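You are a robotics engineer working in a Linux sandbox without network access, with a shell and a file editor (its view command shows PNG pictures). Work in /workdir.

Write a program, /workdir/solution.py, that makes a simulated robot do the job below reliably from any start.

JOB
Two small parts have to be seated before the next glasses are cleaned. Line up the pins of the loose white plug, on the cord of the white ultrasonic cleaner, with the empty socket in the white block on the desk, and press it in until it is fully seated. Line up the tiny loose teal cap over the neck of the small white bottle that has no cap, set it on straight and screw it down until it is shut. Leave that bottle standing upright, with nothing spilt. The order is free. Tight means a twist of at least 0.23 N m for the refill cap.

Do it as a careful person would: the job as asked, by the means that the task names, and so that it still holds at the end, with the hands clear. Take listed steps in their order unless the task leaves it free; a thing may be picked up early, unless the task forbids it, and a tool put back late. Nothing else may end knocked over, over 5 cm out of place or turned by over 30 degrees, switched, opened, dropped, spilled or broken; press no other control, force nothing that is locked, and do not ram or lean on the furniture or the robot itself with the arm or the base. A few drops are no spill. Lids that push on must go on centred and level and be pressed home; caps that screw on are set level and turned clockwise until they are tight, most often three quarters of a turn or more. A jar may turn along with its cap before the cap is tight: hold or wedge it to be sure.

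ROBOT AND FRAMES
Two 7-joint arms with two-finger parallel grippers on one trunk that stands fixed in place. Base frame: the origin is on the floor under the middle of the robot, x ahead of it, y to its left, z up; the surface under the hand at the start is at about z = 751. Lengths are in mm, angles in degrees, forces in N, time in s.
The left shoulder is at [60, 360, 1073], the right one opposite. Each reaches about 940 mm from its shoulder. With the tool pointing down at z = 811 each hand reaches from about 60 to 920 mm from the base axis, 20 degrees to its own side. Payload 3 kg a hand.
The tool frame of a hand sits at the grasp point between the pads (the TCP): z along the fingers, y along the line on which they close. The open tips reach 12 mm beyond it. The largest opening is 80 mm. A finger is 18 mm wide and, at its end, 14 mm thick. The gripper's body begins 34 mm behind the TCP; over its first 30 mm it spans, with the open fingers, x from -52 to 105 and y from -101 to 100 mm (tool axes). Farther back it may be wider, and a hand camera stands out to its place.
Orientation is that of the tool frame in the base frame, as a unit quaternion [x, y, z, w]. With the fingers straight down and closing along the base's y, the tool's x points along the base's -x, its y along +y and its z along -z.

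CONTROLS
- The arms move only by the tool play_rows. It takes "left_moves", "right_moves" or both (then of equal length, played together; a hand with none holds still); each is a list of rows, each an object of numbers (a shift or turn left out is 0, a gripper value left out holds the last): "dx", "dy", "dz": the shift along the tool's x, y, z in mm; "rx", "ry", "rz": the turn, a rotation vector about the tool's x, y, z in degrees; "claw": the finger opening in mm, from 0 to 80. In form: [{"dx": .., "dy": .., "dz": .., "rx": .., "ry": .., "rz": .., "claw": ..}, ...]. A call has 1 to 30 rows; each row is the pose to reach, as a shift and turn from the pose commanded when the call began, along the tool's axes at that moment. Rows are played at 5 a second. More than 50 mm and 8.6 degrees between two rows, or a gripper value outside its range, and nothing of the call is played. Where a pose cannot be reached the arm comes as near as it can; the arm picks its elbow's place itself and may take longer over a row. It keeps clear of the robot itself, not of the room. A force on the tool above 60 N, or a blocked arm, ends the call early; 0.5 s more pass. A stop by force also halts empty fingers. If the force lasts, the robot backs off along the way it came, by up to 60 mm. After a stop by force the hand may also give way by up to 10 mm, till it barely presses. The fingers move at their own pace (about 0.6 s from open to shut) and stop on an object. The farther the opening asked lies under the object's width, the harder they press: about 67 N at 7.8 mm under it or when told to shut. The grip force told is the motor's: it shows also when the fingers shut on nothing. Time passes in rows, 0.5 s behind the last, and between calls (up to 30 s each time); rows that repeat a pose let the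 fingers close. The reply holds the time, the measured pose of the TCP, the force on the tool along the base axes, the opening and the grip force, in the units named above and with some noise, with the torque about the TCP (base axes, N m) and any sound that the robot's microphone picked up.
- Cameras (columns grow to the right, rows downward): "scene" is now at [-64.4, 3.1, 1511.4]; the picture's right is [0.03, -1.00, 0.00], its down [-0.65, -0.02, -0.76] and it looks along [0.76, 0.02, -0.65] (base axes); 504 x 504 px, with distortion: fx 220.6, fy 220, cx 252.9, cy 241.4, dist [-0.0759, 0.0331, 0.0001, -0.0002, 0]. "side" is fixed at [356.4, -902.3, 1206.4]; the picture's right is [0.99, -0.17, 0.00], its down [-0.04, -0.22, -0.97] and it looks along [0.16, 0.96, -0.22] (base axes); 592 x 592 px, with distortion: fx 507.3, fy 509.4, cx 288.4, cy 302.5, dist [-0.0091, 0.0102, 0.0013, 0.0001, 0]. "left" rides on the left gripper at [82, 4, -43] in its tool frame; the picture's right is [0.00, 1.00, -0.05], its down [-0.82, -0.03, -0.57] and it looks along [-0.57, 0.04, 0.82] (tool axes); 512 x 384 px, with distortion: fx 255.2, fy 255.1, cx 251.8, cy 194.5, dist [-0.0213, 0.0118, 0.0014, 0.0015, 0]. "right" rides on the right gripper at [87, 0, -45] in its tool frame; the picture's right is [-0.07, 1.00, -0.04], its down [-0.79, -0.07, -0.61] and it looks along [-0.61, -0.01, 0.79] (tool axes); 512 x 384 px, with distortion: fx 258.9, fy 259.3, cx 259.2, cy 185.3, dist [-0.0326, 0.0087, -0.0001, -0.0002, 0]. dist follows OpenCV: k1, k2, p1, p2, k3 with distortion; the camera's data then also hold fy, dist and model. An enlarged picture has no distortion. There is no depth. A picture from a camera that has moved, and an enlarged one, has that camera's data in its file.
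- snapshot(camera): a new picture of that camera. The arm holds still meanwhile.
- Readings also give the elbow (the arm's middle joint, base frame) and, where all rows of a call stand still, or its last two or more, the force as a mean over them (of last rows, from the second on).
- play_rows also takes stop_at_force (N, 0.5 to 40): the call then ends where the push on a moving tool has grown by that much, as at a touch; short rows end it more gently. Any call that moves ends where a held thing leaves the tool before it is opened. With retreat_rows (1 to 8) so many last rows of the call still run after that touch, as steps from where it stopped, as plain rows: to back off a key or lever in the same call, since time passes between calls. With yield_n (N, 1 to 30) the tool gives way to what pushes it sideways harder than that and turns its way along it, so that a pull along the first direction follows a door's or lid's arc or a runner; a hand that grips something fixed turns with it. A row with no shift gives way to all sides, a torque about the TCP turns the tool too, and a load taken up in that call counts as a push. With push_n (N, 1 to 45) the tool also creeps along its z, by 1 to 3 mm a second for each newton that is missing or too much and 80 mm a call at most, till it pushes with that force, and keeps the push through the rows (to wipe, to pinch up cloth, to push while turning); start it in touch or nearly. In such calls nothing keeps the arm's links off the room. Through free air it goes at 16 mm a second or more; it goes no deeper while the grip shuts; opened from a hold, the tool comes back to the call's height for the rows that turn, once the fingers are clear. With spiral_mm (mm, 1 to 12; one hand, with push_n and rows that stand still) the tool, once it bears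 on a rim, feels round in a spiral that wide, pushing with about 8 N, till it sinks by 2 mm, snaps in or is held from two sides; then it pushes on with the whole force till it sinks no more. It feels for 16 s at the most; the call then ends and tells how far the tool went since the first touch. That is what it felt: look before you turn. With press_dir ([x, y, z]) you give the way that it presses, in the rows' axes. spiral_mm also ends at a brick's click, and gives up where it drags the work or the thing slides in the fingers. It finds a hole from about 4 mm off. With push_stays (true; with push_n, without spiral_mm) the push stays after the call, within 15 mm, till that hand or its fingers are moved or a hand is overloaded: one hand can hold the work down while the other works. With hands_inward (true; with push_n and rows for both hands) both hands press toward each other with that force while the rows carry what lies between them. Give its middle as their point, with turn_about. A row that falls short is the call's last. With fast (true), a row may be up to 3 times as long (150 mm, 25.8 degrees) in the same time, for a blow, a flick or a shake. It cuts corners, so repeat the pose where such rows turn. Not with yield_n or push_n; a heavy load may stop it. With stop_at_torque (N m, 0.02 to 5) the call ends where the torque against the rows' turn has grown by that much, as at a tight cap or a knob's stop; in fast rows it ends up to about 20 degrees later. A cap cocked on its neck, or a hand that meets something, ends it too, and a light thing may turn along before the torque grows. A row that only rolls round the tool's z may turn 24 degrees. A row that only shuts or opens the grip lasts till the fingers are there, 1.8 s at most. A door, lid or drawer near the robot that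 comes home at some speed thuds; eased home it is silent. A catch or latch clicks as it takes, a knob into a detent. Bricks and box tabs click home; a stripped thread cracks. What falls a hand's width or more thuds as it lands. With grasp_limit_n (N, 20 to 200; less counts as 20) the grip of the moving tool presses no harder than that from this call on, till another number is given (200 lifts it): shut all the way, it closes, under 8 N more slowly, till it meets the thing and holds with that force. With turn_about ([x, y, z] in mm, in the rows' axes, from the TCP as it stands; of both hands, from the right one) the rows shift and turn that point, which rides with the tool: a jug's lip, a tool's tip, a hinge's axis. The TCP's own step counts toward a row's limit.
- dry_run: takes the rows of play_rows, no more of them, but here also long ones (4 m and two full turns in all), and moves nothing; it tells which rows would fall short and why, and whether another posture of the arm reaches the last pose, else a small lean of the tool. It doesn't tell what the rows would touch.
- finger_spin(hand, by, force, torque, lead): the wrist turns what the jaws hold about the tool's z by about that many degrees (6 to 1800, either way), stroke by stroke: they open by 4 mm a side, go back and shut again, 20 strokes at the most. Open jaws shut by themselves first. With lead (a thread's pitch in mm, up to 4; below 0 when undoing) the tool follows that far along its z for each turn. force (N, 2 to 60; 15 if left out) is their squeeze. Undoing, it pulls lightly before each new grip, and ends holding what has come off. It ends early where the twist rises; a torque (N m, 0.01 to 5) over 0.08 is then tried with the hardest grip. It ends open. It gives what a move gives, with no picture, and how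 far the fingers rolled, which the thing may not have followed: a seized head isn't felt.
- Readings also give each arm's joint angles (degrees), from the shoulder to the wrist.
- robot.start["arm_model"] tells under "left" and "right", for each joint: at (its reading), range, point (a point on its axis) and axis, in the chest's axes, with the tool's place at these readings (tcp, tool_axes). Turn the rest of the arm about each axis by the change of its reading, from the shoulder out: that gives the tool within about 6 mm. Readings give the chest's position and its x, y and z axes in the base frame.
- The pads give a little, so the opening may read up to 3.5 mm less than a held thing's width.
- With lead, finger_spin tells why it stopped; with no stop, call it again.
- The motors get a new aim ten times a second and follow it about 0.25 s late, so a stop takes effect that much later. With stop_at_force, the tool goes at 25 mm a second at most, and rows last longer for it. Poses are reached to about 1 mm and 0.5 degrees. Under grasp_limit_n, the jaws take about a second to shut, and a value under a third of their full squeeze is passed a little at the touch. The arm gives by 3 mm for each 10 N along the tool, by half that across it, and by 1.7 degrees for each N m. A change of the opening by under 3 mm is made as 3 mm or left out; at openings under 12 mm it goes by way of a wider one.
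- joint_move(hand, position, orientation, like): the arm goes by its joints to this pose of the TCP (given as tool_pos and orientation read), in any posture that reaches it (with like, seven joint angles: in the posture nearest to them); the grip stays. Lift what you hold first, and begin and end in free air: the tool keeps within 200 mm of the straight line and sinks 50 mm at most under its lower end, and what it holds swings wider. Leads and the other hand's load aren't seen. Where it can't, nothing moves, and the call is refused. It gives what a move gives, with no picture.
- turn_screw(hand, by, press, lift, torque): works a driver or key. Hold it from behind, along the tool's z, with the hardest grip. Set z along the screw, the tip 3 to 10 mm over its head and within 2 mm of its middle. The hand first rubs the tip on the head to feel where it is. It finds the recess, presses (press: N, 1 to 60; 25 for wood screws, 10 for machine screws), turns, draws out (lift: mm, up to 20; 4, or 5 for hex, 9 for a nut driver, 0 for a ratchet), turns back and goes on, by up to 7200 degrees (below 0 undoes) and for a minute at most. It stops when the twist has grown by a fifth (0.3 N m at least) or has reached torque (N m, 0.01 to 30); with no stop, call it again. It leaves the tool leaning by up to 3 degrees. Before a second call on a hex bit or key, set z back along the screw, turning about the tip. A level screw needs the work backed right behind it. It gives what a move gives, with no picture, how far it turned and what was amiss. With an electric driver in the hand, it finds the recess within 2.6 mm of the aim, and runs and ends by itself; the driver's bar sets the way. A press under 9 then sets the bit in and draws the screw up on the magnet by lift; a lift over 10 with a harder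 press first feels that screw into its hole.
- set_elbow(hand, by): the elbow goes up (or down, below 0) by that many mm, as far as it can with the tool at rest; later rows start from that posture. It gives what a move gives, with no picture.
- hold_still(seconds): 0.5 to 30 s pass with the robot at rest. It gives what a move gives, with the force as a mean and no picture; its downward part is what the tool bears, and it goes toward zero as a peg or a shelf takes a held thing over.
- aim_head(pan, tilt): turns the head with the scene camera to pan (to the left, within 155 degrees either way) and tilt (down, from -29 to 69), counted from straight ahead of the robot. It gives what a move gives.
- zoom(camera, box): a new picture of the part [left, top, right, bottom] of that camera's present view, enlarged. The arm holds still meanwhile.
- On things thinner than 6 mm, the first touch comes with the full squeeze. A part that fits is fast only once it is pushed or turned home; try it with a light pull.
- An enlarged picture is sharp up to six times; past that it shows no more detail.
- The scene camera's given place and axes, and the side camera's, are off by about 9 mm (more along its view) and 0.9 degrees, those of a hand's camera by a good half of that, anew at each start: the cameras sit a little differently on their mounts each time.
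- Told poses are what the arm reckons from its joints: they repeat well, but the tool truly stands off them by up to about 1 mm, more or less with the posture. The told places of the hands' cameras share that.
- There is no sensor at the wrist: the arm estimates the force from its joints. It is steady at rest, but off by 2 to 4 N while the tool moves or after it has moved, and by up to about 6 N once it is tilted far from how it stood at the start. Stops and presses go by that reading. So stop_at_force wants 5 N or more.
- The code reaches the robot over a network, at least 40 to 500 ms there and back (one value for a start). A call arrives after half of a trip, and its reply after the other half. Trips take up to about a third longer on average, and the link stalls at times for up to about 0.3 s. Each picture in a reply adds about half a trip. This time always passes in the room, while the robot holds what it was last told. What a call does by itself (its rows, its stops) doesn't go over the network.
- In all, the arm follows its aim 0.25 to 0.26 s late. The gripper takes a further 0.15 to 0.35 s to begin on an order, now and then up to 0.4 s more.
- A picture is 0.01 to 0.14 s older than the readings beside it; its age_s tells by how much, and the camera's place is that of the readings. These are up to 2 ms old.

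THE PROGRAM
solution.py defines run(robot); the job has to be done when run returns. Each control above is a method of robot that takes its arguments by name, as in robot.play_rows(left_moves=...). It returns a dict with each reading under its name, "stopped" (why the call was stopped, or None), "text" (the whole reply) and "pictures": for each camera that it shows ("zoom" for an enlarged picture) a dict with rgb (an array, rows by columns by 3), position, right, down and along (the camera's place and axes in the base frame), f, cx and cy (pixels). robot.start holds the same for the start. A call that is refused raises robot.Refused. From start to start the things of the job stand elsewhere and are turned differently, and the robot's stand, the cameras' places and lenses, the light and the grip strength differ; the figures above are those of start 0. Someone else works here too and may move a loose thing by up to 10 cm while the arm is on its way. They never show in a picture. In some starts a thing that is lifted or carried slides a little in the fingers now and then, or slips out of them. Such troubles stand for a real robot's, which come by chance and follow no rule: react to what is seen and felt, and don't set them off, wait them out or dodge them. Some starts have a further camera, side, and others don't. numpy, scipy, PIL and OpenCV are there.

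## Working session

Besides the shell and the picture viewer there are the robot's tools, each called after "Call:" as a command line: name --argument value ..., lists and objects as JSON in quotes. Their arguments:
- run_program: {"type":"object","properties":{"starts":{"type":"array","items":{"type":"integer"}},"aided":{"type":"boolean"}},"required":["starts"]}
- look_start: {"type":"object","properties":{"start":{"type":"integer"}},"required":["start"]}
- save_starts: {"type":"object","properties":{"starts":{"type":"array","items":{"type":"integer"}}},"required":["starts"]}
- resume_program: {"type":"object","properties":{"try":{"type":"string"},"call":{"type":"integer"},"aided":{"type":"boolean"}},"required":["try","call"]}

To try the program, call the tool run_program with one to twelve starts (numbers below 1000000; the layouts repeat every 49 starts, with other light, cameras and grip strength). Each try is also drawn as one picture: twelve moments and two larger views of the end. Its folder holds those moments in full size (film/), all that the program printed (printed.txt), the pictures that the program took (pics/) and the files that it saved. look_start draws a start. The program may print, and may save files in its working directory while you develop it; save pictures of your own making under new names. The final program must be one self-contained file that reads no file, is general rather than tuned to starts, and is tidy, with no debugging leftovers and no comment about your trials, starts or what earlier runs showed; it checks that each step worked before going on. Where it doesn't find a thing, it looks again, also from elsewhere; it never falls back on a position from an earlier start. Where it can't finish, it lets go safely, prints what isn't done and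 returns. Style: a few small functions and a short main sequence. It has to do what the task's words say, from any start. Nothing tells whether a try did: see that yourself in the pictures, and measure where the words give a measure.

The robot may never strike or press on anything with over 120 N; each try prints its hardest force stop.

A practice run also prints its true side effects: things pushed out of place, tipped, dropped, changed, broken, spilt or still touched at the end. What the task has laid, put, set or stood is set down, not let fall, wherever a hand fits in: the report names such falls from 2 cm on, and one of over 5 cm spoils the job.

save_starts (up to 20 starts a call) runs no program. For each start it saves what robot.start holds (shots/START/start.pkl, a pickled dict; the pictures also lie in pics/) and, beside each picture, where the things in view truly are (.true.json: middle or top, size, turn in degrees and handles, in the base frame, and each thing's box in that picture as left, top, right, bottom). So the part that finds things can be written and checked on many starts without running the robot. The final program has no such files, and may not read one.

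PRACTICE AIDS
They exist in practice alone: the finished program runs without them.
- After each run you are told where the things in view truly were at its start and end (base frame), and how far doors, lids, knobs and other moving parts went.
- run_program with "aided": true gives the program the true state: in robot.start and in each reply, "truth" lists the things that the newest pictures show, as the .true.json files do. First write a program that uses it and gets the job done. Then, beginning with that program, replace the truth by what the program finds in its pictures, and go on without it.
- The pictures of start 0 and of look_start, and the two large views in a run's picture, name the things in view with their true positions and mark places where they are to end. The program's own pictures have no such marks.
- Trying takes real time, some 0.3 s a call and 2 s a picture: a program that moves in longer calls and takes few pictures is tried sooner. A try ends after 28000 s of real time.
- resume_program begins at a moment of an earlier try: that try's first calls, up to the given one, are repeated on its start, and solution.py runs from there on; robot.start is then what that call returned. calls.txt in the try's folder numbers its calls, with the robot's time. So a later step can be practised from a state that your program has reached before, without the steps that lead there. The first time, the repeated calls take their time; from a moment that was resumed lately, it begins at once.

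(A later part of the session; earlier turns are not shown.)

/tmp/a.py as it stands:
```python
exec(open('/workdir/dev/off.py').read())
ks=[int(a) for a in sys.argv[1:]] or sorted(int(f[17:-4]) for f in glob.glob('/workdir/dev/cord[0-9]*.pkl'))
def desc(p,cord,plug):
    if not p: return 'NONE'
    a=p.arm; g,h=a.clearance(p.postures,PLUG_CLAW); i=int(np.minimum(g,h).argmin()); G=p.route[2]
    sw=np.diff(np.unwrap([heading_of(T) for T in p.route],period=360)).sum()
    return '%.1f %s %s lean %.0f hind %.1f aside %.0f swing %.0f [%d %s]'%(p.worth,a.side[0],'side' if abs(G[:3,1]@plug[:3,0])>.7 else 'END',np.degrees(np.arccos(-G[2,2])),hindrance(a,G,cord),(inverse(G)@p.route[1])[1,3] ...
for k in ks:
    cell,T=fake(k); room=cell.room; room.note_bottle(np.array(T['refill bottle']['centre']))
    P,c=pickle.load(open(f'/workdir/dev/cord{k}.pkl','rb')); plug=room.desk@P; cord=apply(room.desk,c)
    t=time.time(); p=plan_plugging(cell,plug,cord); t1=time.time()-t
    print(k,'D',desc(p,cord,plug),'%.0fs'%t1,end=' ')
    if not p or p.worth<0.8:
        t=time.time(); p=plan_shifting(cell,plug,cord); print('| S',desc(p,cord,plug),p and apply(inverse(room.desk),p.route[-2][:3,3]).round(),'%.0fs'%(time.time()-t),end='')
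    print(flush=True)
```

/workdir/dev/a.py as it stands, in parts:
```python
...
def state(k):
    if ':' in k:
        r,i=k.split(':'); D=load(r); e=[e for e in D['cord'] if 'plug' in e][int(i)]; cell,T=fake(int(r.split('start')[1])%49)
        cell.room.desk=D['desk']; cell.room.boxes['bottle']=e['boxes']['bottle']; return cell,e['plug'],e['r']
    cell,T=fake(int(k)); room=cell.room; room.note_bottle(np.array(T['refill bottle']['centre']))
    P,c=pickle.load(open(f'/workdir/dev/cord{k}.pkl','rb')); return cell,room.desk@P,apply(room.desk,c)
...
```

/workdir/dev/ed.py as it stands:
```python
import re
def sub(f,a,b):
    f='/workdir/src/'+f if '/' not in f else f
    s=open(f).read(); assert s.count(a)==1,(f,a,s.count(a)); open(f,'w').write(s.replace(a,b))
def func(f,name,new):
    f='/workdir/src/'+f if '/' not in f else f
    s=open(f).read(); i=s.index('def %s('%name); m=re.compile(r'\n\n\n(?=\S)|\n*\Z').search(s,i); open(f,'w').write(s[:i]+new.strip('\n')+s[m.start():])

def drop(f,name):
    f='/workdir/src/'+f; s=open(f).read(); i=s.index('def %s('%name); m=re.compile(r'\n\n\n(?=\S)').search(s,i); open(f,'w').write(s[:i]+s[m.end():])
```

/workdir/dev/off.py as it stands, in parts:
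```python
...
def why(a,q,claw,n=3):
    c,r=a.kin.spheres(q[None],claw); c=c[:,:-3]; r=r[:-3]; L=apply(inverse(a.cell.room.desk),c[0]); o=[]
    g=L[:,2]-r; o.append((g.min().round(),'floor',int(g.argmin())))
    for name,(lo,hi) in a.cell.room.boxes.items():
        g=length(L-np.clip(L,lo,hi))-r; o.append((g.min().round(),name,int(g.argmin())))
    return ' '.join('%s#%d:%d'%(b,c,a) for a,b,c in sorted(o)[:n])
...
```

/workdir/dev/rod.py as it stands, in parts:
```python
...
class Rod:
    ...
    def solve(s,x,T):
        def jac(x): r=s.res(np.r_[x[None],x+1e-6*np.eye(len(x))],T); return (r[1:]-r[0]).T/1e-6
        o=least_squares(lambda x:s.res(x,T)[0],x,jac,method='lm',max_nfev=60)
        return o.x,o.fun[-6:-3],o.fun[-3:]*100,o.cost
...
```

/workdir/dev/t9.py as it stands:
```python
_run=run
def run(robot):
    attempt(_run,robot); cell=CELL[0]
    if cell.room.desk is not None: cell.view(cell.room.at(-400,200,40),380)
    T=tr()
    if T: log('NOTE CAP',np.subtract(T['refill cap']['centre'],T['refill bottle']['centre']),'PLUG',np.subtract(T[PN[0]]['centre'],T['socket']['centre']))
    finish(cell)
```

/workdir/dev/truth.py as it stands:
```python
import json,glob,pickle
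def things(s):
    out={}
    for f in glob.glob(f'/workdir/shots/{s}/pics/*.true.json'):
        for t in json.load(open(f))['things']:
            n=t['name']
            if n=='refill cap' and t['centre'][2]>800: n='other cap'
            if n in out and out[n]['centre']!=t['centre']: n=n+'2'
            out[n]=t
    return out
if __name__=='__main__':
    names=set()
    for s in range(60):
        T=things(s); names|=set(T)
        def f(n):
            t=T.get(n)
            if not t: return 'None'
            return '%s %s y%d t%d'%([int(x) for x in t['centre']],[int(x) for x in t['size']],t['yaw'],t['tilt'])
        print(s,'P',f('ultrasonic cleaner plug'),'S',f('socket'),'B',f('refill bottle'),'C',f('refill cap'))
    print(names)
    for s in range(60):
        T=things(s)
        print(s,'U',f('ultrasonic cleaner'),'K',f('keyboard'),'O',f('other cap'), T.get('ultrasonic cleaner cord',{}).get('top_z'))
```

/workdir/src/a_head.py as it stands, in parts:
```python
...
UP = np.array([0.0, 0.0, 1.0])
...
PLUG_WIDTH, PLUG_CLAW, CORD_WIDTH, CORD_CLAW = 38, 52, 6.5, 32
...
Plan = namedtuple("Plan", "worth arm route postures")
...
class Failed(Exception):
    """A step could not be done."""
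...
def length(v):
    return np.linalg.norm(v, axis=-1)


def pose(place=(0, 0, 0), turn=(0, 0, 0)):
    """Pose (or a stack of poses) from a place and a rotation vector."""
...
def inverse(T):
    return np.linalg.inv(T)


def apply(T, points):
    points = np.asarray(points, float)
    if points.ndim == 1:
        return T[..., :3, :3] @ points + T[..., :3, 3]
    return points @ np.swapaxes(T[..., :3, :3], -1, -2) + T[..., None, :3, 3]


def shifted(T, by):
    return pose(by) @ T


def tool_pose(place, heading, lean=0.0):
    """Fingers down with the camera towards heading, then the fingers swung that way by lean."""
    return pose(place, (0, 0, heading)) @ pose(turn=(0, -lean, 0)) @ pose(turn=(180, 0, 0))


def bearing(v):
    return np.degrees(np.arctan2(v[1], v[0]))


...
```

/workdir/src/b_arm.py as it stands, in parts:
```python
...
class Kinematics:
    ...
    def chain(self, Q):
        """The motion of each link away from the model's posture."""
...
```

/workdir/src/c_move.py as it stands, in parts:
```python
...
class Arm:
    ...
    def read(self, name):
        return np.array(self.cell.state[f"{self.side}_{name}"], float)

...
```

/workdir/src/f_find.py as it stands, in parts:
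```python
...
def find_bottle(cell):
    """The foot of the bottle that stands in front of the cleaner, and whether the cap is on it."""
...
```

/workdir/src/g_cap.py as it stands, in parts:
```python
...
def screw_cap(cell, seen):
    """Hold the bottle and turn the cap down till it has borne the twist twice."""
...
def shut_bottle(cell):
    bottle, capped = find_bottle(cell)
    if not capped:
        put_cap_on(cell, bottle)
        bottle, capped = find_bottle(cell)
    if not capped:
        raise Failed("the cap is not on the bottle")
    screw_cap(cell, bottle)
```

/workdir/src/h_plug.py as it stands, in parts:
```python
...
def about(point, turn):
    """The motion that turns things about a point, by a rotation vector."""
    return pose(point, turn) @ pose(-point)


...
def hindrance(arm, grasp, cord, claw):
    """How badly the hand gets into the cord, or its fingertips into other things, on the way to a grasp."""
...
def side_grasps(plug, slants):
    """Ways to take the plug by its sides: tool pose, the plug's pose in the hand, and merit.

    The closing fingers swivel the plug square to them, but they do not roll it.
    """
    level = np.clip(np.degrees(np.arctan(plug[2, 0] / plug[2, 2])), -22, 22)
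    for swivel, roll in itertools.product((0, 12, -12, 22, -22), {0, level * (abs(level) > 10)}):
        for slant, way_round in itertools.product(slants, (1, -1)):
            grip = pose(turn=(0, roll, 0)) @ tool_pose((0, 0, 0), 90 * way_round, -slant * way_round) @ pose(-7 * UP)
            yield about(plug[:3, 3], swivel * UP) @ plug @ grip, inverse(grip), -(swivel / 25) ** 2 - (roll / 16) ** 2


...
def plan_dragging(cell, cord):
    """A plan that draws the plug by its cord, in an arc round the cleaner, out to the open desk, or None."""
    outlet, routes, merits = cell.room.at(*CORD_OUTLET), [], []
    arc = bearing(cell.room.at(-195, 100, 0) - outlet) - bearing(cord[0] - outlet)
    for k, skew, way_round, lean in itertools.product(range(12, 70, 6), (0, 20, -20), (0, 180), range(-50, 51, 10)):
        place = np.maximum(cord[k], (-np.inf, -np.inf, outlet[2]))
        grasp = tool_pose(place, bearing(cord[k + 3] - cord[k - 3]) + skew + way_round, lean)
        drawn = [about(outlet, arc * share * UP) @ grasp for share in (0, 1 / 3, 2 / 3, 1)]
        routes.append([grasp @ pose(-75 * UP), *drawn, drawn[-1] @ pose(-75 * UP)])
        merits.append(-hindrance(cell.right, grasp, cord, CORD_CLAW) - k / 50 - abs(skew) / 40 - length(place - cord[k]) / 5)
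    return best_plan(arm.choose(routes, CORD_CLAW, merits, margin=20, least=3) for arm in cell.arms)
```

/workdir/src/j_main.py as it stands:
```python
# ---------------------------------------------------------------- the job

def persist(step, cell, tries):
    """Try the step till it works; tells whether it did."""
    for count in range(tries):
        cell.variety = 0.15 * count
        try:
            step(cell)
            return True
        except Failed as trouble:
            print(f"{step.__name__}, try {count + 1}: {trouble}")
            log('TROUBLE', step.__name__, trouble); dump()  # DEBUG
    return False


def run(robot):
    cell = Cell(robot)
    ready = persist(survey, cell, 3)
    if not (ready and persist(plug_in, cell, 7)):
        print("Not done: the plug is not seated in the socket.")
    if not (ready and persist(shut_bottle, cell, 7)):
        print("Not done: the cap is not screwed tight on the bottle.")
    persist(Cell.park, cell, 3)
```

Call:
run_program --starts '[282,277,269,263,288]' --aided true

```text
start 282: the program ran to its end; ended at 1051 s after 682 calls; force stops 0; side effects: none; picture: runs/069_start282/film.png
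truly, at the start (base frame, mm): ultrasonic cleaner plug middle [582.0, 34.0, 760.0], turned -102.0 degrees; socket middle [825.0, -130.0, 819.0], turned -86.0 degrees; refill bottle middle [426.0, 176.0, 791.0], turned 172.0 degrees; keyboard middle [797.0, 194.0, 1027.0], turned -84.0 degrees; cleaner lid middle [614.0, 252.0, 832.0], turned to -0.0 degrees (shut 0.0, open 98.0); cleaner start button middle [556.0, 188.0, 823.0], slid to -0.0 (shut 0.0, open 2.0); ultrasonic cleaner cord middle [591.0, 59.0, 778.0]; refill cap middle [424.0, -40.0, 746.0], turned -30.0 degrees; refill cap middle [535.0, 534.0, 840.0], turned -61.0 degrees; ultrasonic cleaner middle [603.0, 251.0, 781.0], turned -86.0 degrees; monitor screen middle [887.0, 592.0, 1246.0], turned to -0.0 degrees (shut 0.0, open 15.0); empty refill bottle middle [535.0, 534.0, 792.0], turned -61.0 degrees
truly, at the end (base frame, mm): ultrasonic cleaner plug middle [812.0, -131.0, 819.0], turned -86.0 degrees; socket middle [825.0, -130.0, 819.0], turned -86.0 degrees; refill bottle middle [426.0, 176.0, 791.0], turned 172.0 degrees; refill cap middle [535.0, 534.0, 840.0], turned -61.0 degrees; measuring jug middle [337.0, 615.0, 811.0], turned -77.0 degrees; empty refill bottle middle [535.0, 534.0, 792.0], turned -61.0 degrees
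truly, parts that move: cleaner lid turns from 0 (shut) to 98 (open) degrees: -0 at the start, -0 to -0 on the way, -0 at the end; cleaner start button slides from 0 (shut) to 2 (open) mm: -0 at the start, -0 to -0 on the way, -0 at the end; monitor screen turns from 0 (shut) to 15 (open) degrees: -0 at the start, -0 to -0 on the way, -0 at the end; reading glasses left temple turns from 84 (shut) to 0 (open) degrees: 0 at the start, 0 to 0 on the way, 0 at the end; desk lamp switch slides from 0 (shut) to 2 (open) mm: -0 at the start, -0 to -0 on the way, -0 at the end; reading glasses right temple turns from 88 (shut) to 0 (open) degrees: 0 at the start, 0 to 0 on the way, 0 at the end; top pedestal drawer slides from 0 (shut) to 455 (open) mm: 0 at the start, 0 to 0 on the way, 0 at the end; middle pedestal drawer slides from 0 (shut) to 455 (open) mm: 0 at the start, 0 to 0 on the way, 0 at the end
plug_in, try 1: the fingers missed what they should take
plug_in, try 2: the plug has turned in the fingers
plug_in, try 3: the fingers missed what they should take
plug_in, try 4: the plug has turned in the fingers
plug_in, try 5: the fingers missed what they should take

start 277: the program ran to its end; ended at 727 s after 379 calls; force stops 0; side effects: none; picture: runs/069_start277/film.png
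truly, at the start (base frame, mm): ultrasonic cleaner plug middle [702.0, -15.0, 774.0], turned -154.0 degrees; socket middle [951.0, -277.0, 837.0], turned -96.0 degrees; refill bottle middle [553.0, 68.0, 809.0], turned -103.0 degrees; cleaner start button middle [736.0, 80.0, 841.0], slid to -0.0 (shut 0.0, open 2.0); cleaner lid middle [803.0, 134.0, 850.0], turned to -0.0 degrees (shut 0.0, open 98.0); ultrasonic cleaner middle [792.0, 135.0, 799.0], turned -96.0 degrees; refill cap middle [590.0, -137.0, 764.0], turned -72.0 degrees; ultrasonic cleaner cord middle [763.0, -30.0, 824.0]; refill cap middle [777.0, 437.0, 858.0], turned -81.0 degrees
truly, at the end (base frame, mm): ultrasonic cleaner plug middle [937.0, -276.0, 837.0], turned -96.0 degrees; socket middle [951.0, -277.0, 837.0], turned -96.0 degrees; refill bottle middle [553.0, 68.0, 809.0], turned -103.0 degrees; measuring jug middle [619.0, 561.0, 829.0], turned -139.0 degrees
truly, parts that move: cleaner start button slides from 0 (shut) to 2 (open) mm: -0 at the start, -0 to -0 on the way, -0 at the end; cleaner lid turns from 0 (shut) to 98 (open) degrees: -0 at the start, -0 to -0 on the way, -0 at the end; reading glasses left temple turns from 84 (shut) to 0 (open) degrees: 0 at the start, 0 to 0 on the way, 0 at the end; desk lamp switch slides from 0 (shut) to 2 (open) mm: -0 at the start, -0 to -0 on the way, -0 at the end; reading glasses right temple turns from 88 (shut) to 0 (open) degrees: 0 at the start, 0 to 0 on the way, 0 at the end; top pedestal drawer slides from 0 (shut) to 455 (open) mm: 0 at the start, 0 to 0 on the way, 0 at the end; middle pedestal drawer slides from 0 (shut) to 455 (open) mm: 0 at the start, 0 to 0 on the way, 0 at the end
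plug_in, try 1: the fingers missed what they should take

start 269: the program ran to its end; ended at 658 s after 375 calls; force stops 0; side effects: none; picture: runs/069_start269/film.png
truly, at the start (base frame, mm): ultrasonic cleaner plug middle [663.0, 27.0, 776.0], turned -175.0 degrees; socket middle [894.0, -227.0, 835.0], turned -95.0 degrees; refill bottle middle [568.0, -142.0, 807.0], turned -34.0 degrees; cleaner start button middle [677.0, 128.0, 839.0], slid to -0.0 (shut 0.0, open 2.0); cleaner lid middle [744.0, 183.0, 848.0], turned to -0.0 degrees (shut 0.0, open 98.0); keyboard middle [916.0, 97.0, 1044.0], turned -93.0 degrees
truly, at the end (base frame, mm): ultrasonic cleaner plug middle [881.0, -226.0, 835.0], turned -95.0 degrees; socket middle [894.0, -227.0, 835.0], turned -95.0 degrees; refill bottle middle [568.0, -142.0, 807.0], turned -34.0 degrees; measuring jug middle [538.0, 534.0, 827.0], turned -37.0 degrees
truly, parts that move: cleaner start button slides from 0 (shut) to 2 (open) mm: -0 at the start, -0 to -0 on the way, -0 at the end; cleaner lid turns from 0 (shut) to 98 (open) degrees: -0 at the start, -0 to -0 on the way, -0 at the end; reading glasses left temple turns from 84 (shut) to 0 (open) degrees: 0 at the start, 0 to 0 on the way, 0 at the end; desk lamp switch slides from 0 (shut) to 2 (open) mm: -0 at the start, -0 to -0 on the way, -0 at the end; reading glasses right temple turns from 88 (shut) to 0 (open) degrees: 0 at the start, 0 to 0 on the way, 0 at the end; top pedestal drawer slides from 0 (shut) to 455 (open) mm: 0 at the start, 0 to 0 on the way, 0 at the end; computer power button slides from 0 (shut) to 2 (open) mm: -0 at the start, -0 to -0 on the way, -0 at the end
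plug_in, try 1: what the hand carried slipped out or got caught
plug_in, try 2: the plug has turned in the fingers

start 263: the program ran to its end; ended at 350 s after 245 calls; force stops 0; side effects: none; picture: runs/069_start263/film.png
truly, at the start (base frame, mm): ultrasonic cleaner plug middle [631.0, 20.0, 764.0], turned -33.0 degrees; socket middle [796.0, -62.0, 822.0], turned -87.0 degrees; refill bottle middle [342.0, 104.0, 794.0], turned -75.0 degrees; keyboard middle [779.0, 270.0, 1032.0], turned -81.0 degrees; cleaner lid middle [587.0, 322.0, 836.0], turned to -0.0 degrees (shut 0.0, open 98.0); cleaner start button middle [529.0, 258.0, 826.0], slid to -0.0 (shut 0.0, open 2.0); ultrasonic cleaner middle [576.0, 321.0, 785.0], turned -87.0 degrees; reading glasses middle [730.0, 231.0, 765.0], turned -79.0 degrees; ultrasonic cleaner cord middle [629.0, 64.0, 772.0]; refill cap middle [507.0, 623.0, 843.0], turned -91.0 degrees; reading glasses right temple middle [799.0, 308.0, 764.0], turned to 0.0 degrees (shut 88.0, open 0.0); lens brush middle [605.0, 539.0, 750.0], turned 15.0 degrees
truly, at the end (base frame, mm): ultrasonic cleaner plug middle [782.0, -62.0, 822.0], turned -87.0 degrees; socket middle [796.0, -62.0, 822.0], turned -87.0 degrees; refill bottle middle [342.0, 104.0, 794.0], turned -75.0 degrees; refill cap middle [507.0, 623.0, 843.0], turned -91.0 degrees; cleaner lid middle [587.0, 322.0, 836.0], turned to -0.0 degrees (shut 0.0, open 98.0); empty refill bottle middle [507.0, 623.0, 796.0], turned -91.0 degrees
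truly, parts that move: cleaner lid turns from 0 (shut) to 98 (open) degrees: -0 at the start, -0 to -0 on the way, -0 at the end; cleaner start button slides from 0 (shut) to 2 (open) mm: -0 at the start, -0 to -0 on the way, -0 at the end; reading glasses right temple turns from 88 (shut) to 0 (open) degrees: 0 at the start, 0 to 0 on the way, 0 at the end; reading glasses left temple turns from 84 (shut) to 0 (open) degrees: 0 at the start, 0 to 0 on the way, 0 at the end; desk lamp switch slides from 0 (shut) to 2 (open) mm: -0 at the start, -0 to -0 on the way, -0 at the end; top pedestal drawer slides from 0 (shut) to 455 (open) mm: 0 at the start, 0 to 0 on the way, 0 at the end

start 288: the program ran to its end; ended at 350 s after 245 calls; force stops 0; side effects: none; picture: runs/069_start288/film.png
truly, at the start (base frame, mm): ultrasonic cleaner plug middle [621.0, -76.0, 780.0], turned -66.0 degrees; socket middle [841.0, -188.0, 837.0], turned -96.0 degrees; refill bottle middle [349.0, -60.0, 809.0], turned 92.0 degrees; cleaner start button middle [627.0, 169.0, 841.0], slid to -0.0 (shut 0.0, open 2.0); cleaner lid middle [694.0, 223.0, 850.0], turned to -0.0 degrees (shut 0.0, open 98.0); keyboard middle [865.0, 136.0, 1047.0], turned -94.0 degrees; ultrasonic cleaner middle [683.0, 224.0, 800.0], turned -96.0 degrees
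truly, at the end (base frame, mm): ultrasonic cleaner plug middle [827.0, -187.0, 837.0], turned -96.0 degrees; socket middle [841.0, -188.0, 837.0], turned -96.0 degrees; refill bottle middle [349.0, -60.0, 809.0], turned 92.0 degrees; refill cap middle [655.0, 532.0, 858.0], turned -94.0 degrees; measuring jug middle [534.0, 678.0, 830.0], turned -114.0 degrees
truly, parts that move: cleaner start button slides from 0 (shut) to 2 (open) mm: -0 at the start, -0 to -0 on the way, -0 at the end; cleaner lid turns from 0 (shut) to 98 (open) degrees: -0 at the start, -0 to -0 on the way, -0 at the end; reading glasses left temple turns from 84 (shut) to 0 (open) degrees: 0 at the start, 0 to 0 on the way, 0 at the end; desk lamp switch slides from 0 (shut) to 2 (open) mm: -0 at the start, -0 to -0 on the way, -0 at the end; reading glasses right temple turns from 88 (shut) to 0 (open) degrees: 0 at the start, 0 to 0 on the way, 0 at the end; top pedestal drawer slides from 0 (shut) to 455 (open) mm: 0 at the start, 0 to 0 on the way, 0 at the end; middle pedestal drawer slides from 0 (shut) to 455 (open) mm: 0 at the start, 0 to 0 on the way, 0 at the end
```

```bash
cd /workdir && python dev/s3.py 069; grep -n "#111 " runs/068_start260/long.txt | cut -c140-700
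```

```text
069_start263:
  #93 z0.95 fit 0.92 u(-0.43r){END l29 r-24 h0.0 a0 w106} c0.95 c0.89 shift
  #167 z0.86 fit 0.95 p(2.55r){side l12 r0 h0.0 a0 w192} c0.92 c0.93 h0.95 touch5.9 in4.7 insert touch13.2 *snap* press
  cleaner [0. 0. 0.]
069_start269:
  #86 z0.92 fit 0.82 p(-8.11r){sideH l57 r-12 h6.0 a-8 w66} s(-0.95r){side l23 r5 h1.9 a0 w9} c0.94 c0.83 !what the hand carried sl g58.0
  #157 z0.81 fit 0.94 p(-0.27r){side l1 r-0 h0.7 a0 w-282} c0.95 c0.89 h0.94 !the plug has turned in t g52.0
  #235 z0.66 fit 0.88 p(-2.83r){sideH l24 r-22 h0.0 a0 w109} s(-1.24l){side l38 r-22 h0.0 a-0 w-20} c0.94 c0.94 shift
  #299 z0.59 fit 0.91 p(-2.55r){sideH l34 r-22 h0.0 a-0 w113} c0.9 c0.92 h0.97 touch14.6 in14.5 insert touch13.6 *snap* press
  cleaner [0. 0. 0.]
069_start277:
  #89 z0.71 fit 0.93 p(-10.81r){side^H l13 r6 h5.9 a24 w-99} s(-3.25r){side l55 r18 h3.1 a0 w20} c0.88 c0.91 !the fingers missed what  g58.3
  #158 z0.71 fit 0.95 p(-3.66r){sideH l63 r46 h0.0 a-0 w114} u(0.78r){END^ l29 r48 h0.0 a0 w39} c0.96 c0.9 shift
  #230 z0.68 fit 0.90 p(-3.52r){side^H l20 r19 h1.0 a0 w210} s(-1.47r){END l32 r60 h0.0 a0 w-50} c0.9 c0.92 shift
  #297 z0.9 fit 0.98 p(1.51r){side l1 r-0 h0.0 a-0 w-286} c0.9 c0.91 h0.94 touch14.0 in6.0 insert touch12.5 *snap* press
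  cleaner [0. 0. 0.]
069_start282:
  #89 z0.88 fit 0.94 u(1.03r){END l30 r12 h0.5 a0 w-24} c0.9 c0.92 !the fingers missed what  g57.7
  #157 z0.86 fit 0.95 u(-0.44l){END l55 r48 h0.2 a-0 w2} c0.85 c0.82 shift
  #232 z0.89 fit 0.98 p(0.99r){side l8 r-2 h0.0 a0 w-324} c0.9 c0.95 h0.91 !the plug has turned in t g52.0 *thud*
  #311 z0.01 fit 0.92 s(-0.61r){END l65 r24 h0.0 a0 w26} c0.96 c0.97 shift
  #380 z0.92 fit 0.94 p(0.46r){side l33 r12 h0.0 a0 w137} c0.94 c0.91 !the fingers missed what  g52.3
  #446 z0.91 fit 0.93 p(0.93r){side l34 r12 h0.0 a0 w138} c0.95 c0.92 h0.69 touch22.0 spiral18.1 h0.84 !the plug has turned in t g51.8
  #532 z0.7 fit 0.92 p(0.99r){side l19 r-19 h0.0 a0 w-277} c0.98 c0.99 !the fingers missed what  g51.6
  #601 z0.71 fit 0.95 p(0.91r){side l32 r-1 h1.3 a-0 w-290} c0.95 c0.96 h0.95 touch16.3 spiral8.3 in8.6 insert touch13.5 *snap* press
  cleaner [0. 0. 0.]
069_start288:
  #97 z1. fit 0.92 u(0.97r){END l22 r-24 h0.0 a-0 w150} c0.89 c0.93 shift
  #168 z0.7 fit 0.95 p(0.23r){side l16 r22 h0.0 a-0 w215} c0.98 c0.93 h0.97 touch12.4 in7.4 insert touch13.0 *snap* press
  cleaner [0. 0. 0.]
 ['stopped in row 3 (right hand): the force on the tool passed its limit at 60 N (the readings are from after the stop); the commanded pose is now the measured one']
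```

```bash
cd /workdir && grep -n -B9 "FAILED the fingers missed" runs/069_start282/long.txt | grep -v zoom | sed 's/Tz [-0-9.]* [-0-9.]* //' | cut -c1-230; echo; grep -n -B22 -m2 "FAILED the plug has turned" runs/069_start282/long.txt | grep -v zoom | sed 's/Tz [-0-9.]* [-0-9.]* //' | cut -c1-200 | head -30
```

```text
123-  confirm plug 0.92 [-0.7  -0.98  0.24] [ 1.28  0.34 -1.52]
124-   #112 play_ r 161.9 [568.7, 19.1, 776.5] F [-2.6, -1.5, -0.6] gap 52.0 0.4 [ 37.  40.  -4. 112. -81.   9.  33.] {'stop_at_force': 12} 
125-   #113 play_ r 162.7 [568.4, 19.0, 776.3] F [-2.2, -1.3, -0.2] gap 52.0 0.1 [ 37.  40.  -5. 112. -82.   9.  33.]  
126-   #114 play_ r 163.9 [568.6, 19.3, 775.4] F [-2.8, -1.9, 0.3] gap 52.1 0.3 [ 37.  40.  -5. 112. -82.  10.  34.]  
127-   #115 play_ r 165.2 [568.6, 18.8, 775.0] F [-2.6, -1.7, -1.2] gap 52.0 0.2 [ 37.  40.  -5. 112. -82.  10.  33.]  
128-   #116 play_ r 166.4 [568.6, 18.7, 775.2] F [-1.5, -1.7, -0.8] gap 52.0 0.1 [ 37.  40.  -5. 112. -83.   9.  34.]  
129-   #117 play_ r 167.8 [569.0, 19.0, 774.8] F [-1.4, -1.0, -1.8] gap 0.0 35.9 [ 37.  40.  -5. 112. -82.  10.  33.]  
130-   #118 play_ r 169.1 [569.0, 18.9, 774.8] F [-1.5, -1.1, -1.8] gap 57.7 0.1 [ 37.  40.  -5. 112. -82.   9.  33.]  
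131-   #119 play_ r 171.1 [531.9, 13.8, 840.0] F [-1.4, -1.1, -2.9] gap 57.7 0.1 [ 36.  27.  -2. 123. -76.  12.  28.]  
132:#119 shift_plug FAILED the fingers missed what they should take
--
457-  confirm plug 0.91 [ 0.02  0.89 -0.66] [-0.12  0.97 -0.31]
458-   #403 play_ r 616.0 [558.8, -64.5, 775.1] F [-1.5, 0.0, -1.4] gap 52.0 0.0 [  6.  40.  21. 134.  -4. -22. -23.] {'stop_at_force': 12} 
459-   #404 play_ r 616.8 [558.6, -64.5, 775.0] F [-2.0, -0.4, -1.9] gap 52.0 0.1 [  6.  41.  21. 134.  -5. -23. -24.]  
460-   #405 play_ r 618.0 [559.8, -64.1, 775.5] F [-2.8, -0.5, -0.9] gap 52.0 0.0 [  6.  40.  21. 134.  -4. -22. -23.]  
461-   #406 play_ r 619.2 [558.6, -64.3, 775.0] F [-1.5, -0.5, -1.0] gap 52.0 0.2 [  6.  40.  21. 134.  -5. -22. -24.]  
462-   #407 play_ r 620.5 [559.0, -64.2, 775.1] F [-0.9, -0.3, -1.1] gap 52.0 0.0 [  6.  40.  21. 134.  -4. -22. -23.]  
463-   #408 play_ r 622.2 [558.8, -64.2, 775.1] F [-0.9, -0.5, -1.1] gap 43.3 52.1 [  6.  40.  21. 134.  -4. -22. -23.]  
464-   #409 play_ r 623.4 [558.9, -64.2, 775.1] F [-0.8, -0.5, -1.1] gap 52.3 0.0 [  6.  40.  21. 134.  -4. -22. -23.]  
465-   #410 play_ r 625.3 [532.8, -92.3, 833.7] F [-1.0, 0.1, -2.2] gap 52.3 0.0 [ -3.  28.  27. 144.  -8. -19. -20.]  
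466:#410 insert_plug FAILED the fingers missed what they should take
--
639-  confirm plug 0.99 [ 1.27  0.06 -0.13] [-0.86 -1.98  0.31]
640-   #556 play_ r 858.8 [532.4, -71.1, 773.9] F [-2.4, -0.2, -0.2] gap 51.8 0.1 [ -18.   44.   40.  125.  -91.   19. -163.] {'stop_at_force': 12} 
641-   #557 play_ r 859.6 [532.4, -69.9, 774.9] F [-2.5, -0.4, -1.0] gap 51.8 0.1 [ -18.   44.   40.  125.  -91.   19. -163.]  
642-   #558 play_ r 860.8 [532.1, -71.5, 773.9] F [-2.3, 0.5, -1.4] gap 51.8 0.1 [ -18.   44.   40.  125.  -91.   18. -163.]  
643-   #559 play_ r 862.1 [531.8, -70.4, 775.0] F [-2.3, -0.2, -0.8] gap 51.8 0.0 [ -18.   44.   40.  125.  -91.   18. -163.]  
644-   #560 play_ r 863.3 [532.0, -70.7, 774.1] F [-2.0, 0.9, -0.9] gap 51.8 0.1 [ -18.   44.   40.  125.  -91.   18. -163.]  
645-   #561 play_ r 865.0 [531.9, -70.7, 774.1] F [-2.2, 0.9, -1.0] gap 45.6 51.7 [ -18.   44.   40.  125.  -91.   19. -162.]  
646-   #562 play_ r 866.5 [531.9, -70.7, 774.1] F [-2.2, 0.8, -0.8] gap 51.6 0.0 [ -18.   44.   40.  125.  -91.   19. -162.]  
647-   #563 play_ r 868.4 [511.7, -82.9, 839.9] F [-0.4, -0.3, -1.6] gap 51.6 0.0 [ -26.   32.   49.  135.  -78.   17. -171.]  
648:#563 insert_plug FAILED the fingers missed what they should take

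286-   #253 play_ r 382.1 [616.5, -106.2, 774.1] F [-0.2, -0.2, -0.6] gap 51.7 0.2 [  49.   44.  -27.  105.   32.   46. -144.]  
287-   #254 play_ r 383.3 [617.0, -106.1, 774.9] F [-0.3, 0.0, -0.9] gap 51.7 0.1 [  49.   44.  -27.  105.   32.   46. -144.]  
288-   #255 play_ r 384.6 [616.9, -105.6, 774.0] F [-0.1, -0.9, -0.8] gap 51.7 0.1 [  49.   44.  -27.  104.   32.   47. -144.]  
289-   #256 play_ r 385.8 [616.4, -105.5, 774.2] F [-1.1, -0.3, -1.3] gap 51.7 0.0 [  49.   44.  -27.  105.   32.   46. -144.]  
290-   #257 play_ r 387.0 [616.4, -105.5, 774.2] F [-1.4, -0.3, -1.2] gap 39.2 51.8 [  49.   44.  -27.  105.   32.   46. -144.]  
291-   #258 play_ r 388.2 [618.3, -105.3, 794.6] F [-0.8, -0.2, -1.5] gap 39.2 52.3 [  50.   42.  -29.  105.   31.   48. -143.]  
292-   #259 play_ r 389.7 [630.7, -86.7, 823.2] F [-0.8, -0.7, -2.6] gap 39.1 51.7 [  55.   40.  -31.  107.   29.   41. -140.]  
293-   #260 play_ r 393.0 [631.3, -86.8, 824.0] F [-1.1, 0.5, -2.4] gap 38.9 52.4 [ 67.  47. -45. 106.  45.  47. -58.]  
294-   #261 play_ r 396.4 [631.7, -85.9, 824.0] F [-0.9, 0.3, -2.3] gap 38.8 52.0 [ 75.  55. -57. 104.  57.  55.  28.]  
295-   #262 play_ r 399.6 [630.7, -87.4, 824.4] F [-0.1, -0.1, -2.0] gap 38.5 52.6 [ 81.  64. -66. 103.  67.  62. 115.]  
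296-   #263 play_ r 402.5 [747.0, -134.7, 822.1] F [-4.3, 0.2, -3.1] gap 38.4 52.1 [ 74.  75. -58.  93. 148.  12.  99.]  
298-  in hand 0.91 [1.33 1.46 0.32] [-9.07 -1.01 -5.01]
299-   #265 play_ r 403.9 [747.1, -134.7, 822.4] F [-4.3, 0.2, -3.2] gap 38.4 51.9 [ 74.  75. -58.  93. 148.  12.  99.]  
300-   #266 play_ r 406.7 [630.9, -87.2, 823.3] F [-0.3, -0.7, -1.8] gap 38.4 51.9 [ 76.  56. -58. 104.  58.  55. 118.]  
301-   #267 play_ r 410.1 [631.7, -87.6, 823.6] F [-1.3, -0.2, -1.7] gap 38.6 52.7 [ 67.  47. -46. 106.  46.  48.  33.]  
302-   #268 play_ r 413.3 [631.2, -87.0, 824.3] F [-0.6, -0.9, -2.1] gap 38.8 52.3 [ 55.  40. -31. 107.  30.  42. -49.]  
303-   #269 play_ r 416.7 [631.4, -86.1, 824.2] F [-0.7, 0.1, -1.7] gap 38.9 52.0 [  39.   36.  -14.  108.   13.   38. -130.]  
304-   #270 play_ r 418.2 [617.7, -104.4, 793.1] F [0.1, 1.0, -1.4] gap 38.9 51.8 [  36.   39.  -13.  106.   17.   45. -135.]  
305-   #271 play_ r 419.9 [618.6, -104.7, 775.3] F [0.2, 0.9, -0.1] gap 38.8 51.3 [  35.   41.  -12.  105.   17.   43. -135.] {'stop_at_force': 7} 
306-   #272 play_ r 421.1 [617.5, -104.9, 775.5] F [-1.4, -0.2, 0.1] gap 52.0 0.2 [  36.   41.  -12.  106.   17.   42. -135.]  
307-   #273 play_ r 422.9 [627.1, -105.4, 844.1] F [0.0, 0.0, -2.8] gap 52.0 0.3 [  35.   34.  -13.  105.   14.   49. -133.]  
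308:#273 insert_plug FAILED the plug has turned in the fingers
--
547-  in hand 0.69 [ 0.62 -3.31 -2.63] [-0.76 -2.51  2.7 ]
548-   #480 play_ r 729.4 [768.9, -132.9, 819.3] F [-4.5, 1.1, -3.4] gap 40.2 49.6 [  30.   48.  -10.  101. -155.   48.   -6.]  
549-   #481 play_ r 730.7 [769.6, -134.0, 820.1] F [-5.0, 1.5, -3.0] gap 40.2 49.7 [  30.   48.  -10.  101. -156.   48.   -5.]  
550-   #482 play_ r 731.9 [768.5, -132.7, 819.7] F [-4.8, 0.2, -3.1] gap 40.1 49.5 [  30.   48.  -10.  101. -155.   48.   -6.]  
551-   #483 play_ r 733.1 [769.1, -133.1, 819.7] F [-4.7, -0.2, -2.7] gap 40.1 49.0 [  30.   48.  -10.  101. -155.   48.   -6.]  
552-  near 733.1 [769.1, -133.1, 819.7] F [-4.7, -0.2, -2.7] gap 40.1 ([787.0, -134.0, 816.0], -91.0, 90) ([825.0, -130.0, 819.0], -86.0, 90)
553-   #484 play_ r 734.9 [774.0, -133.1, 819.9] F [-6.0, 0.0, -3.5] gap 40.0 48.8 [  30.   49.  -10.   99. -155.   47.   -6.] {'stop_at_force': 8} ["stopped in row 6 (right hand): the force on the to
```

```bash
cd /workdir && python - <<'E'
import glob,re,os
for d in sorted(glob.glob('runs/0[4-6]*')):
    f=d+'/long.txt'
    if not os.path.exists(f): continue
    out=[];kind=None;arm=False;last=None
    for l in open(f):
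        m=re.search(r'plan_\w+ Plan.*\{(\w+)',l)
        if m: kind=m[1][0]
        if 'confirm plug' in l: arm=True
        m=re.search(r'play_ .* gap (\S+) (\S+)',l)
        if m and arm and float(m[2])>15: out.append('%s%s/%.0f'%(kind,m[1],float(m[2]))); arm=False
        m=re.search(r'in hand \S+ \[.*?\] \[(.*)\]',l)
        if m and out and '(' not in out[-1]: out[-1]+='(%s)'%' '.join('%.0f'%float(x) for x in m[1].split())
    if out and int(d[5:8])>=47: print(d[5:8],d[14:],*out,end=' | ')
E
```

```text
047 0 E39.1/67 s38.9/67(3 -2 -4) | 047 13 s36.0/51 E39.3/51 E39.3/51 E39.3/51 E39.3/51 E39.3/50 E39.3/51 E39.3/51 | 047 18 E39.1/64 E39.1/64 E39.1/65 E39.1/64 E39.1/64 E39.1/64 | 047 28 s37.0/24 E39.6/24 E39.6/24 E39.6/24 E39.6/24 | 047 32 s0.0/45 E39.1/67 | 047 37 E39.3/36 E39.3/36 | 047 40 s36.4/33(-5 -1 1) | 047 43 E39.2/56 E39.2/57 E39.2/57 E39.2/57 E39.2/57 E39.2/57 E39.2/57 E39.2/57 | 048 40 None35.9/34(1 -2 0) | 050 40 None35.6/33 | 051 40 None35.6/33(8 -2 0) None39.0/32(-1 -2 4) | 053 13 s39.0/51(4 0 -2) | 053 18 S0.0/45 | 053 28 s38.0/24(1 2 3) | 053 32 S9.1/67(-1 -7 2) | 053 37 S0.0/25 | 053 43 S8.6/57 | 054 198 E39.0/55 s35.8/54(-1 1 -0) | 054 201 s36.2/48(-5 1 -1) | 054 202 s39.6/55(-15 15 6) s36.0/55(-2 -1 0) | 054 203 E39.5/27 s39.8/26 s35.9/27(7 -1 -1) | 054 204 s36.0/40 s36.0/40(-1 0 -0) | 054 206 E38.9/54 s36.0/54(-6 1 0) | 056 207 s36.0/42(1 2 1) | 056 208 s39.1/26(-0 -1 -6) | 056 210 s36.0/54(-4 -1 -0) | 056 211 s0.0/16 E39.5/23 E39.5/24 E39.5/23 E39.5/23 s44.5/22 E39.5/23 E39.5/23 E39.5/23 E39.5/23 S9.8/23 s44.8/23 | 056 212 s35.3/63 s41.0/63(0 -5 -1) | 056 213 S9.5/65(0 -5 -1) | 056 215 s36.0/65 s36.0/65(-2 0 0) | 056 217 E38.9/67 s36.0/67(-1 0 0) | 057 218 s36.0/20(-2 1 -0) | 057 219 E39.4/33 s36.1/32(-1 -1 -0) | 057 220 s36.4/56 s36.2/56(-25 1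 2) | 057 221 E39.2/64 s42.5/63 E39.2/64 s35.3/64(5 2 -1) | 057 222 s39.4/64(-2 22 8) s38.8/61(-6 1 -5) | 057 223 s36.0/46(-1 1 -1) | 057 225 s36.0/34(-2 0 -1) | 057 226 s37.7/35(1 1 0) | 057 227 s36.3/38(-14 -18 3) | 058 230 s36.0/35(4 -14 -0) | 058 231 s39.4/33(1 4 -6) | 058 237 s36.1/34(0 0 -0) | 058 238 s36.0/48(-3 1 -0) | 058 240 E0.0/29 s35.5/39(0 -0 2) | 058 241 s38.3/21 s43.5/19 s42.0/20(1 7 7) | 058 243 s36.1/37(-0 -14 1) s36.0/37(2 -1 -1) | 058 244 s39.8/25(3 -17 -7) s39.6/27(4 1 4) | 060 260 s36.1/62 E39.3/62 s41.1/62(0 -2 -2) | 060 262 s41.2/58(1 -1 -1) | 060 263 E39.4/62 E39.0/62 E39.0/61 | 060 269 s36.1/33 s36.1/33(-2 -1 -2) | 060 277 s0.0/35 E39.4/45 s39.4/44(10 18 2) | 060 282 E39.1/52 E39.2/52 E39.1/52 E39.2/52 E39.1/52 E39.1/52 E39.1/52 E39.2/52 | 060 288 E39.1/64 E39.1/64 E39.1/64 E39.1/64 E39.1/64 | 062 263 s38.1/61(4 -0 2) s36.0/62(-0 -0 -0) | 062 288 s36.1/63(-1 0 -1) | 063 260 s35.9/62(-1 0 0) | 063 262 E39.1/58 s36.0/58(2 -1 0) | 063 277 s0.0/33 | 064 277 s0.0/34 | 064 282 E39.2/52 E39.4/51 | 065 263 E39.2/61 E39.2/62 | 065 282 E39.2/52 E39.2/52 | 065 288 E39.1/64 E39.1/64 | 066 263 E39.4/62 | 066 282 E0.0/40 | 066 288 E39.1/64 | 067 263 E40.0/62 | 067 282 E39.4/52 | 067 288 E39.1/64 | 068 260 s35.9/62(-5 -0 -0) | 068 263 E40.0/62 s36.0/62(-0 0 -1) | 068 277 s0.0/34 E39.4/45 | 068 282 E40.0/52 | 068 288 E39.6/64 s36.1/64(-32 0 -0) | 069 263 E40.0/62 s36.0/62(-0 0 -1) | 069 269 s36.1/34 s36.1/33(-12 0 -0) s41.9/33 s41.4/33(0 -5 -1) | 069 277 s0.0/35 E39.8/45 E39.2/44 s36.1/45(-1 1 -1) | 069 282 E0.0/36 E39.1/52 s39.2/52(-9 -1 -5) E40.0/52 s43.3/52 s40.6/51(-1 -3 3) s45.6/52 s38.3/52(8 -2 -4) | 069 288 E40.0/64 s41.2/64(-2 4 -0) | 
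```

```bash
cd /workdir && cat dev/off.py; python - <<'E'
__name__='x'
exec(open('/workdir/dev/a.py').read())
cell,plug,cord=state('068_start260:0'); I=inverse(cell.room.desk); a=cell.right
Q=np.array([16.,71,8,61,-21,19,-163]); T=a.kin.chain(Q[None])[0,6]@a.kin.tool; T[:3,3]=[846,-53.5,766]
Q=a.kin.solve(Q[None],T[None])[0][0]
print((I@T).round(2)); print(why(a,Q,32,6))
p=plan_dragging(cell,cord); print(p.worth,[why(p.arm,q,32,2) for q in p.postures],hindrance(p.arm,p.route[1],cord,32))
print((I@plug).round(2)); print(apply(I,cord)[::8].round().tolist())
E
```

```text
import sys,glob,pickle,os,time
sys.path.insert(0,'/workdir/dev')
from truth import things
exec(''.join(open(f).read() for f in sorted(glob.glob('/workdir/src/[a-y]_*.py'))))
np.set_printoptions(precision=2,suppress=True,linewidth=220)
class Fake:
    def __init__(s,k): s.start=pickle.load(open(f'/workdir/shots/{k}/start.pkl','rb'))
def fake(k):
    cell=Cell(Fake(k)); T=things(k); S=T['socket']
    cell.room.desk=pose(S['centre'],(0,0,S['yaw']+90))@pose((-11,0,-80))
    for a in (cell.left,cell.right):
        Q,ok=a.kin.solve(a.read('joint angles')[None],a.rest[None]); setq(a,Q[0])
    return cell,T
def setq(a,q):
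    T=a.kin.chain(np.array(q,float)[None])[0,6]@a.kin.tool; s=a.cell.state
    s[a.side+'_joint angles']=q; s[a.side+'_tool_pos']=T[:3,3]; s[a.side+'_orientation']=Rotation.from_matrix(T[:3,:3]).as_quat()
def why(a,q,claw,n=3):
    c,r=a.kin.spheres(q[None],claw); c=c[:,:-3]; r=r[:-3]; L=apply(inverse(a.cell.room.desk),c[0]); o=[]
    g=L[:,2]-r; o.append((g.min().round(),'floor',int(g.argmin())))
    for name,(lo,hi) in a.cell.room.boxes.items():
        g=length(L-np.clip(L,lo,hi))-r; o.append((g.min().round(),name,int(g.argmin())))
    return ' '.join('%s#%d:%d'%(b,c,a) for a,b,c in sorted(o)[:n])
RAISED=(0,13,17,20,22,27,28,32,33,37,43,44,47)
def guess_plug(k,T):
    t=T['ultrasonic cleaner plug']; tilt=t['tilt']*(-1 if k in RAISED else 1)
    return pose(t['centre'],t['yaw']*UP)@pose(turn=(tilt,0,0))@pose(9.5*UP)
[[  0.8    0.39   0.46 -84.72]
 [  0.33  -0.92   0.2  145.95]
 [  0.5   -0.01  -0.86  16.9 ]
 [  0.     0.     0.     1.  ]]
floor#0:23 shelf end#27:51 block#10:57 cleaner#2:58 shelf#27:59 glasses#22:66
-4.207207008330302 ['shelf#22:53 shelf end#25:58', 'floor#1:22 shelf end#27:52', 'floor#1:22 cleaner#11:60', 'floor#0:22 cleaner#11:54', 'floor#0:22 cleaner#11:42', 'cleaner#2:42 floor#0:87'] 2.9201094839848607
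[[ -0.21   0.98   0.01 -64.78]
 [ -0.98  -0.21   0.02 187.35]
 [  0.02  -0.01   1.    31.95]
 [  0.     0.     0.     1.  ]]
[[-91.0, 193.0, 34.0], [-113.0, 200.0, 37.0], [-120.0, 210.0, 52.0], [-99.0, 220.0, 53.0], [-78.0, 218.0, 38.0], [-62.0, 204.0, 24.0], [-54.0, 183.0, 13.0], [-57.0, 158.0, 8.0], [-78.0, 147.0, 6.0], [-103.0, 150.0, 6.0], [-119.0, 169.0, 6.0], [-132.0, 192.0, 6.0], [-141.0, 216.0, 8.0], [-143.0, 242.0, 10.0], [-149.0, 267.0, 13.0]]
```

```bash
cd /workdir && python - <<'E'
exec(open('dev/ed.py').read())
sub('h_plug.py','''        place = np.maximum(cord[k], (-np.inf, -np.inf, outlet[2]))
        grasp = tool_pose(place, bearing(cord[k + 3] - cord[k - 3]) + skew + way_round, lean)
        drawn = [about(outlet, arc * share * UP) @ grasp for share in (0, 1 / 3, 2 / 3, 1)]
        routes.append([grasp @ pose(-75 * UP), *drawn, drawn[-1] @ pose(-75 * UP)])
        merits.append(-hindrance(cell.right, grasp, cord, CORD_CLAW) - k / 50 - abs(skew) / 40 - length(place - cord[k]) / 5)
''','''        grasp = tool_pose(cord[k], bearing(cord[k + 3] - cord[k - 3]) + skew + way_round, lean)
        rise = max(0, cell.room.desk[2, 3] + 4.5 - apply(grasp, [(9, 0, 12), (-9, 0, 12)])[:, 2].min())
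        drawn = [about(outlet, arc * share * UP) @ shifted(grasp, rise * UP) for share in (0, 1 / 3, 2 / 3, 1)]
        routes.append([drawn[0] @ pose(-75 * UP), *drawn, drawn[-1] @ pose(-75 * UP)])
        merits.append(-hindrance(cell.right, drawn[0], cord, CORD_CLAW) - k / 50 - abs(skew) / 40 - rise / 4)
''')
sub('h_plug.py','-(swivel / 25) ** 2 - (roll / 16) ** 2','-(abs(swivel) / 25 + abs(roll) / 16) ** 2')
sub('j_main.py','persist(plug_in, cell, 7)','persist(plug_in, cell, 12)')
sub('j_main.py','persist(shut_bottle, cell, 7)','persist(shut_bottle, cell, 10)')
sub('j_main.py','cell.variety = 0.15 * count','cell.variety = min(0.15 * count, 0.6)')
sub('g_cap.py','''    screw_cap(cell, bottle)
''','''    screw_cap(cell, bottle)
    if not find_bottle(cell)[1]:
        raise Failed("the cap came off again")
''')
E
cp -r src src_bak_070; dev/mk.sh dev/t9.py; cat dev/s4.py
```

```text
# s4.py RUN...: compact cap log
import sys,glob,re
for d in [d for p in sys.argv[1:] for d in sorted(glob.glob('/workdir/runs/%s*'%p))]:
    out=d[14:]+':'
    for l in open(d+'/long.txt'):
        for pat,fmt in ((r'#(\d+) fit_cap Fit\((\S+).*z\[.* (\S+?) *\].*hollow (\S+)',' #{} cap {} z{} o{}'),(r'hook (\w)',' {}'),(r'heard: (.{5})',' *{}*'),(r'TROUBLE (.{0,50})',' !{}!'),(r'(rearrange_cap|set_cap|screw_cap)  ',' {}'),(r'plan_screwing Plan\((\S+) (\w).*Plan\((\S+)',' P({}{} {})'),(r'stroke (\S+) .* gap (\d)',' {}'),(r'^NOTE (.*)',' {}'),(r'^(Traceback|REFUSED)',' {}'),(r'^END (\S+)',' t{}'),(r'#(\d+) .*out of reach',' reach#{}'),(r'measure Fit\((0\.[0-7]\d).* (cap|bottle) (\w)',' m{}{}{}')):
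            m=re.search(pat,l)
            if m: out+=fmt.format(*m.groups())
    print(out)
```

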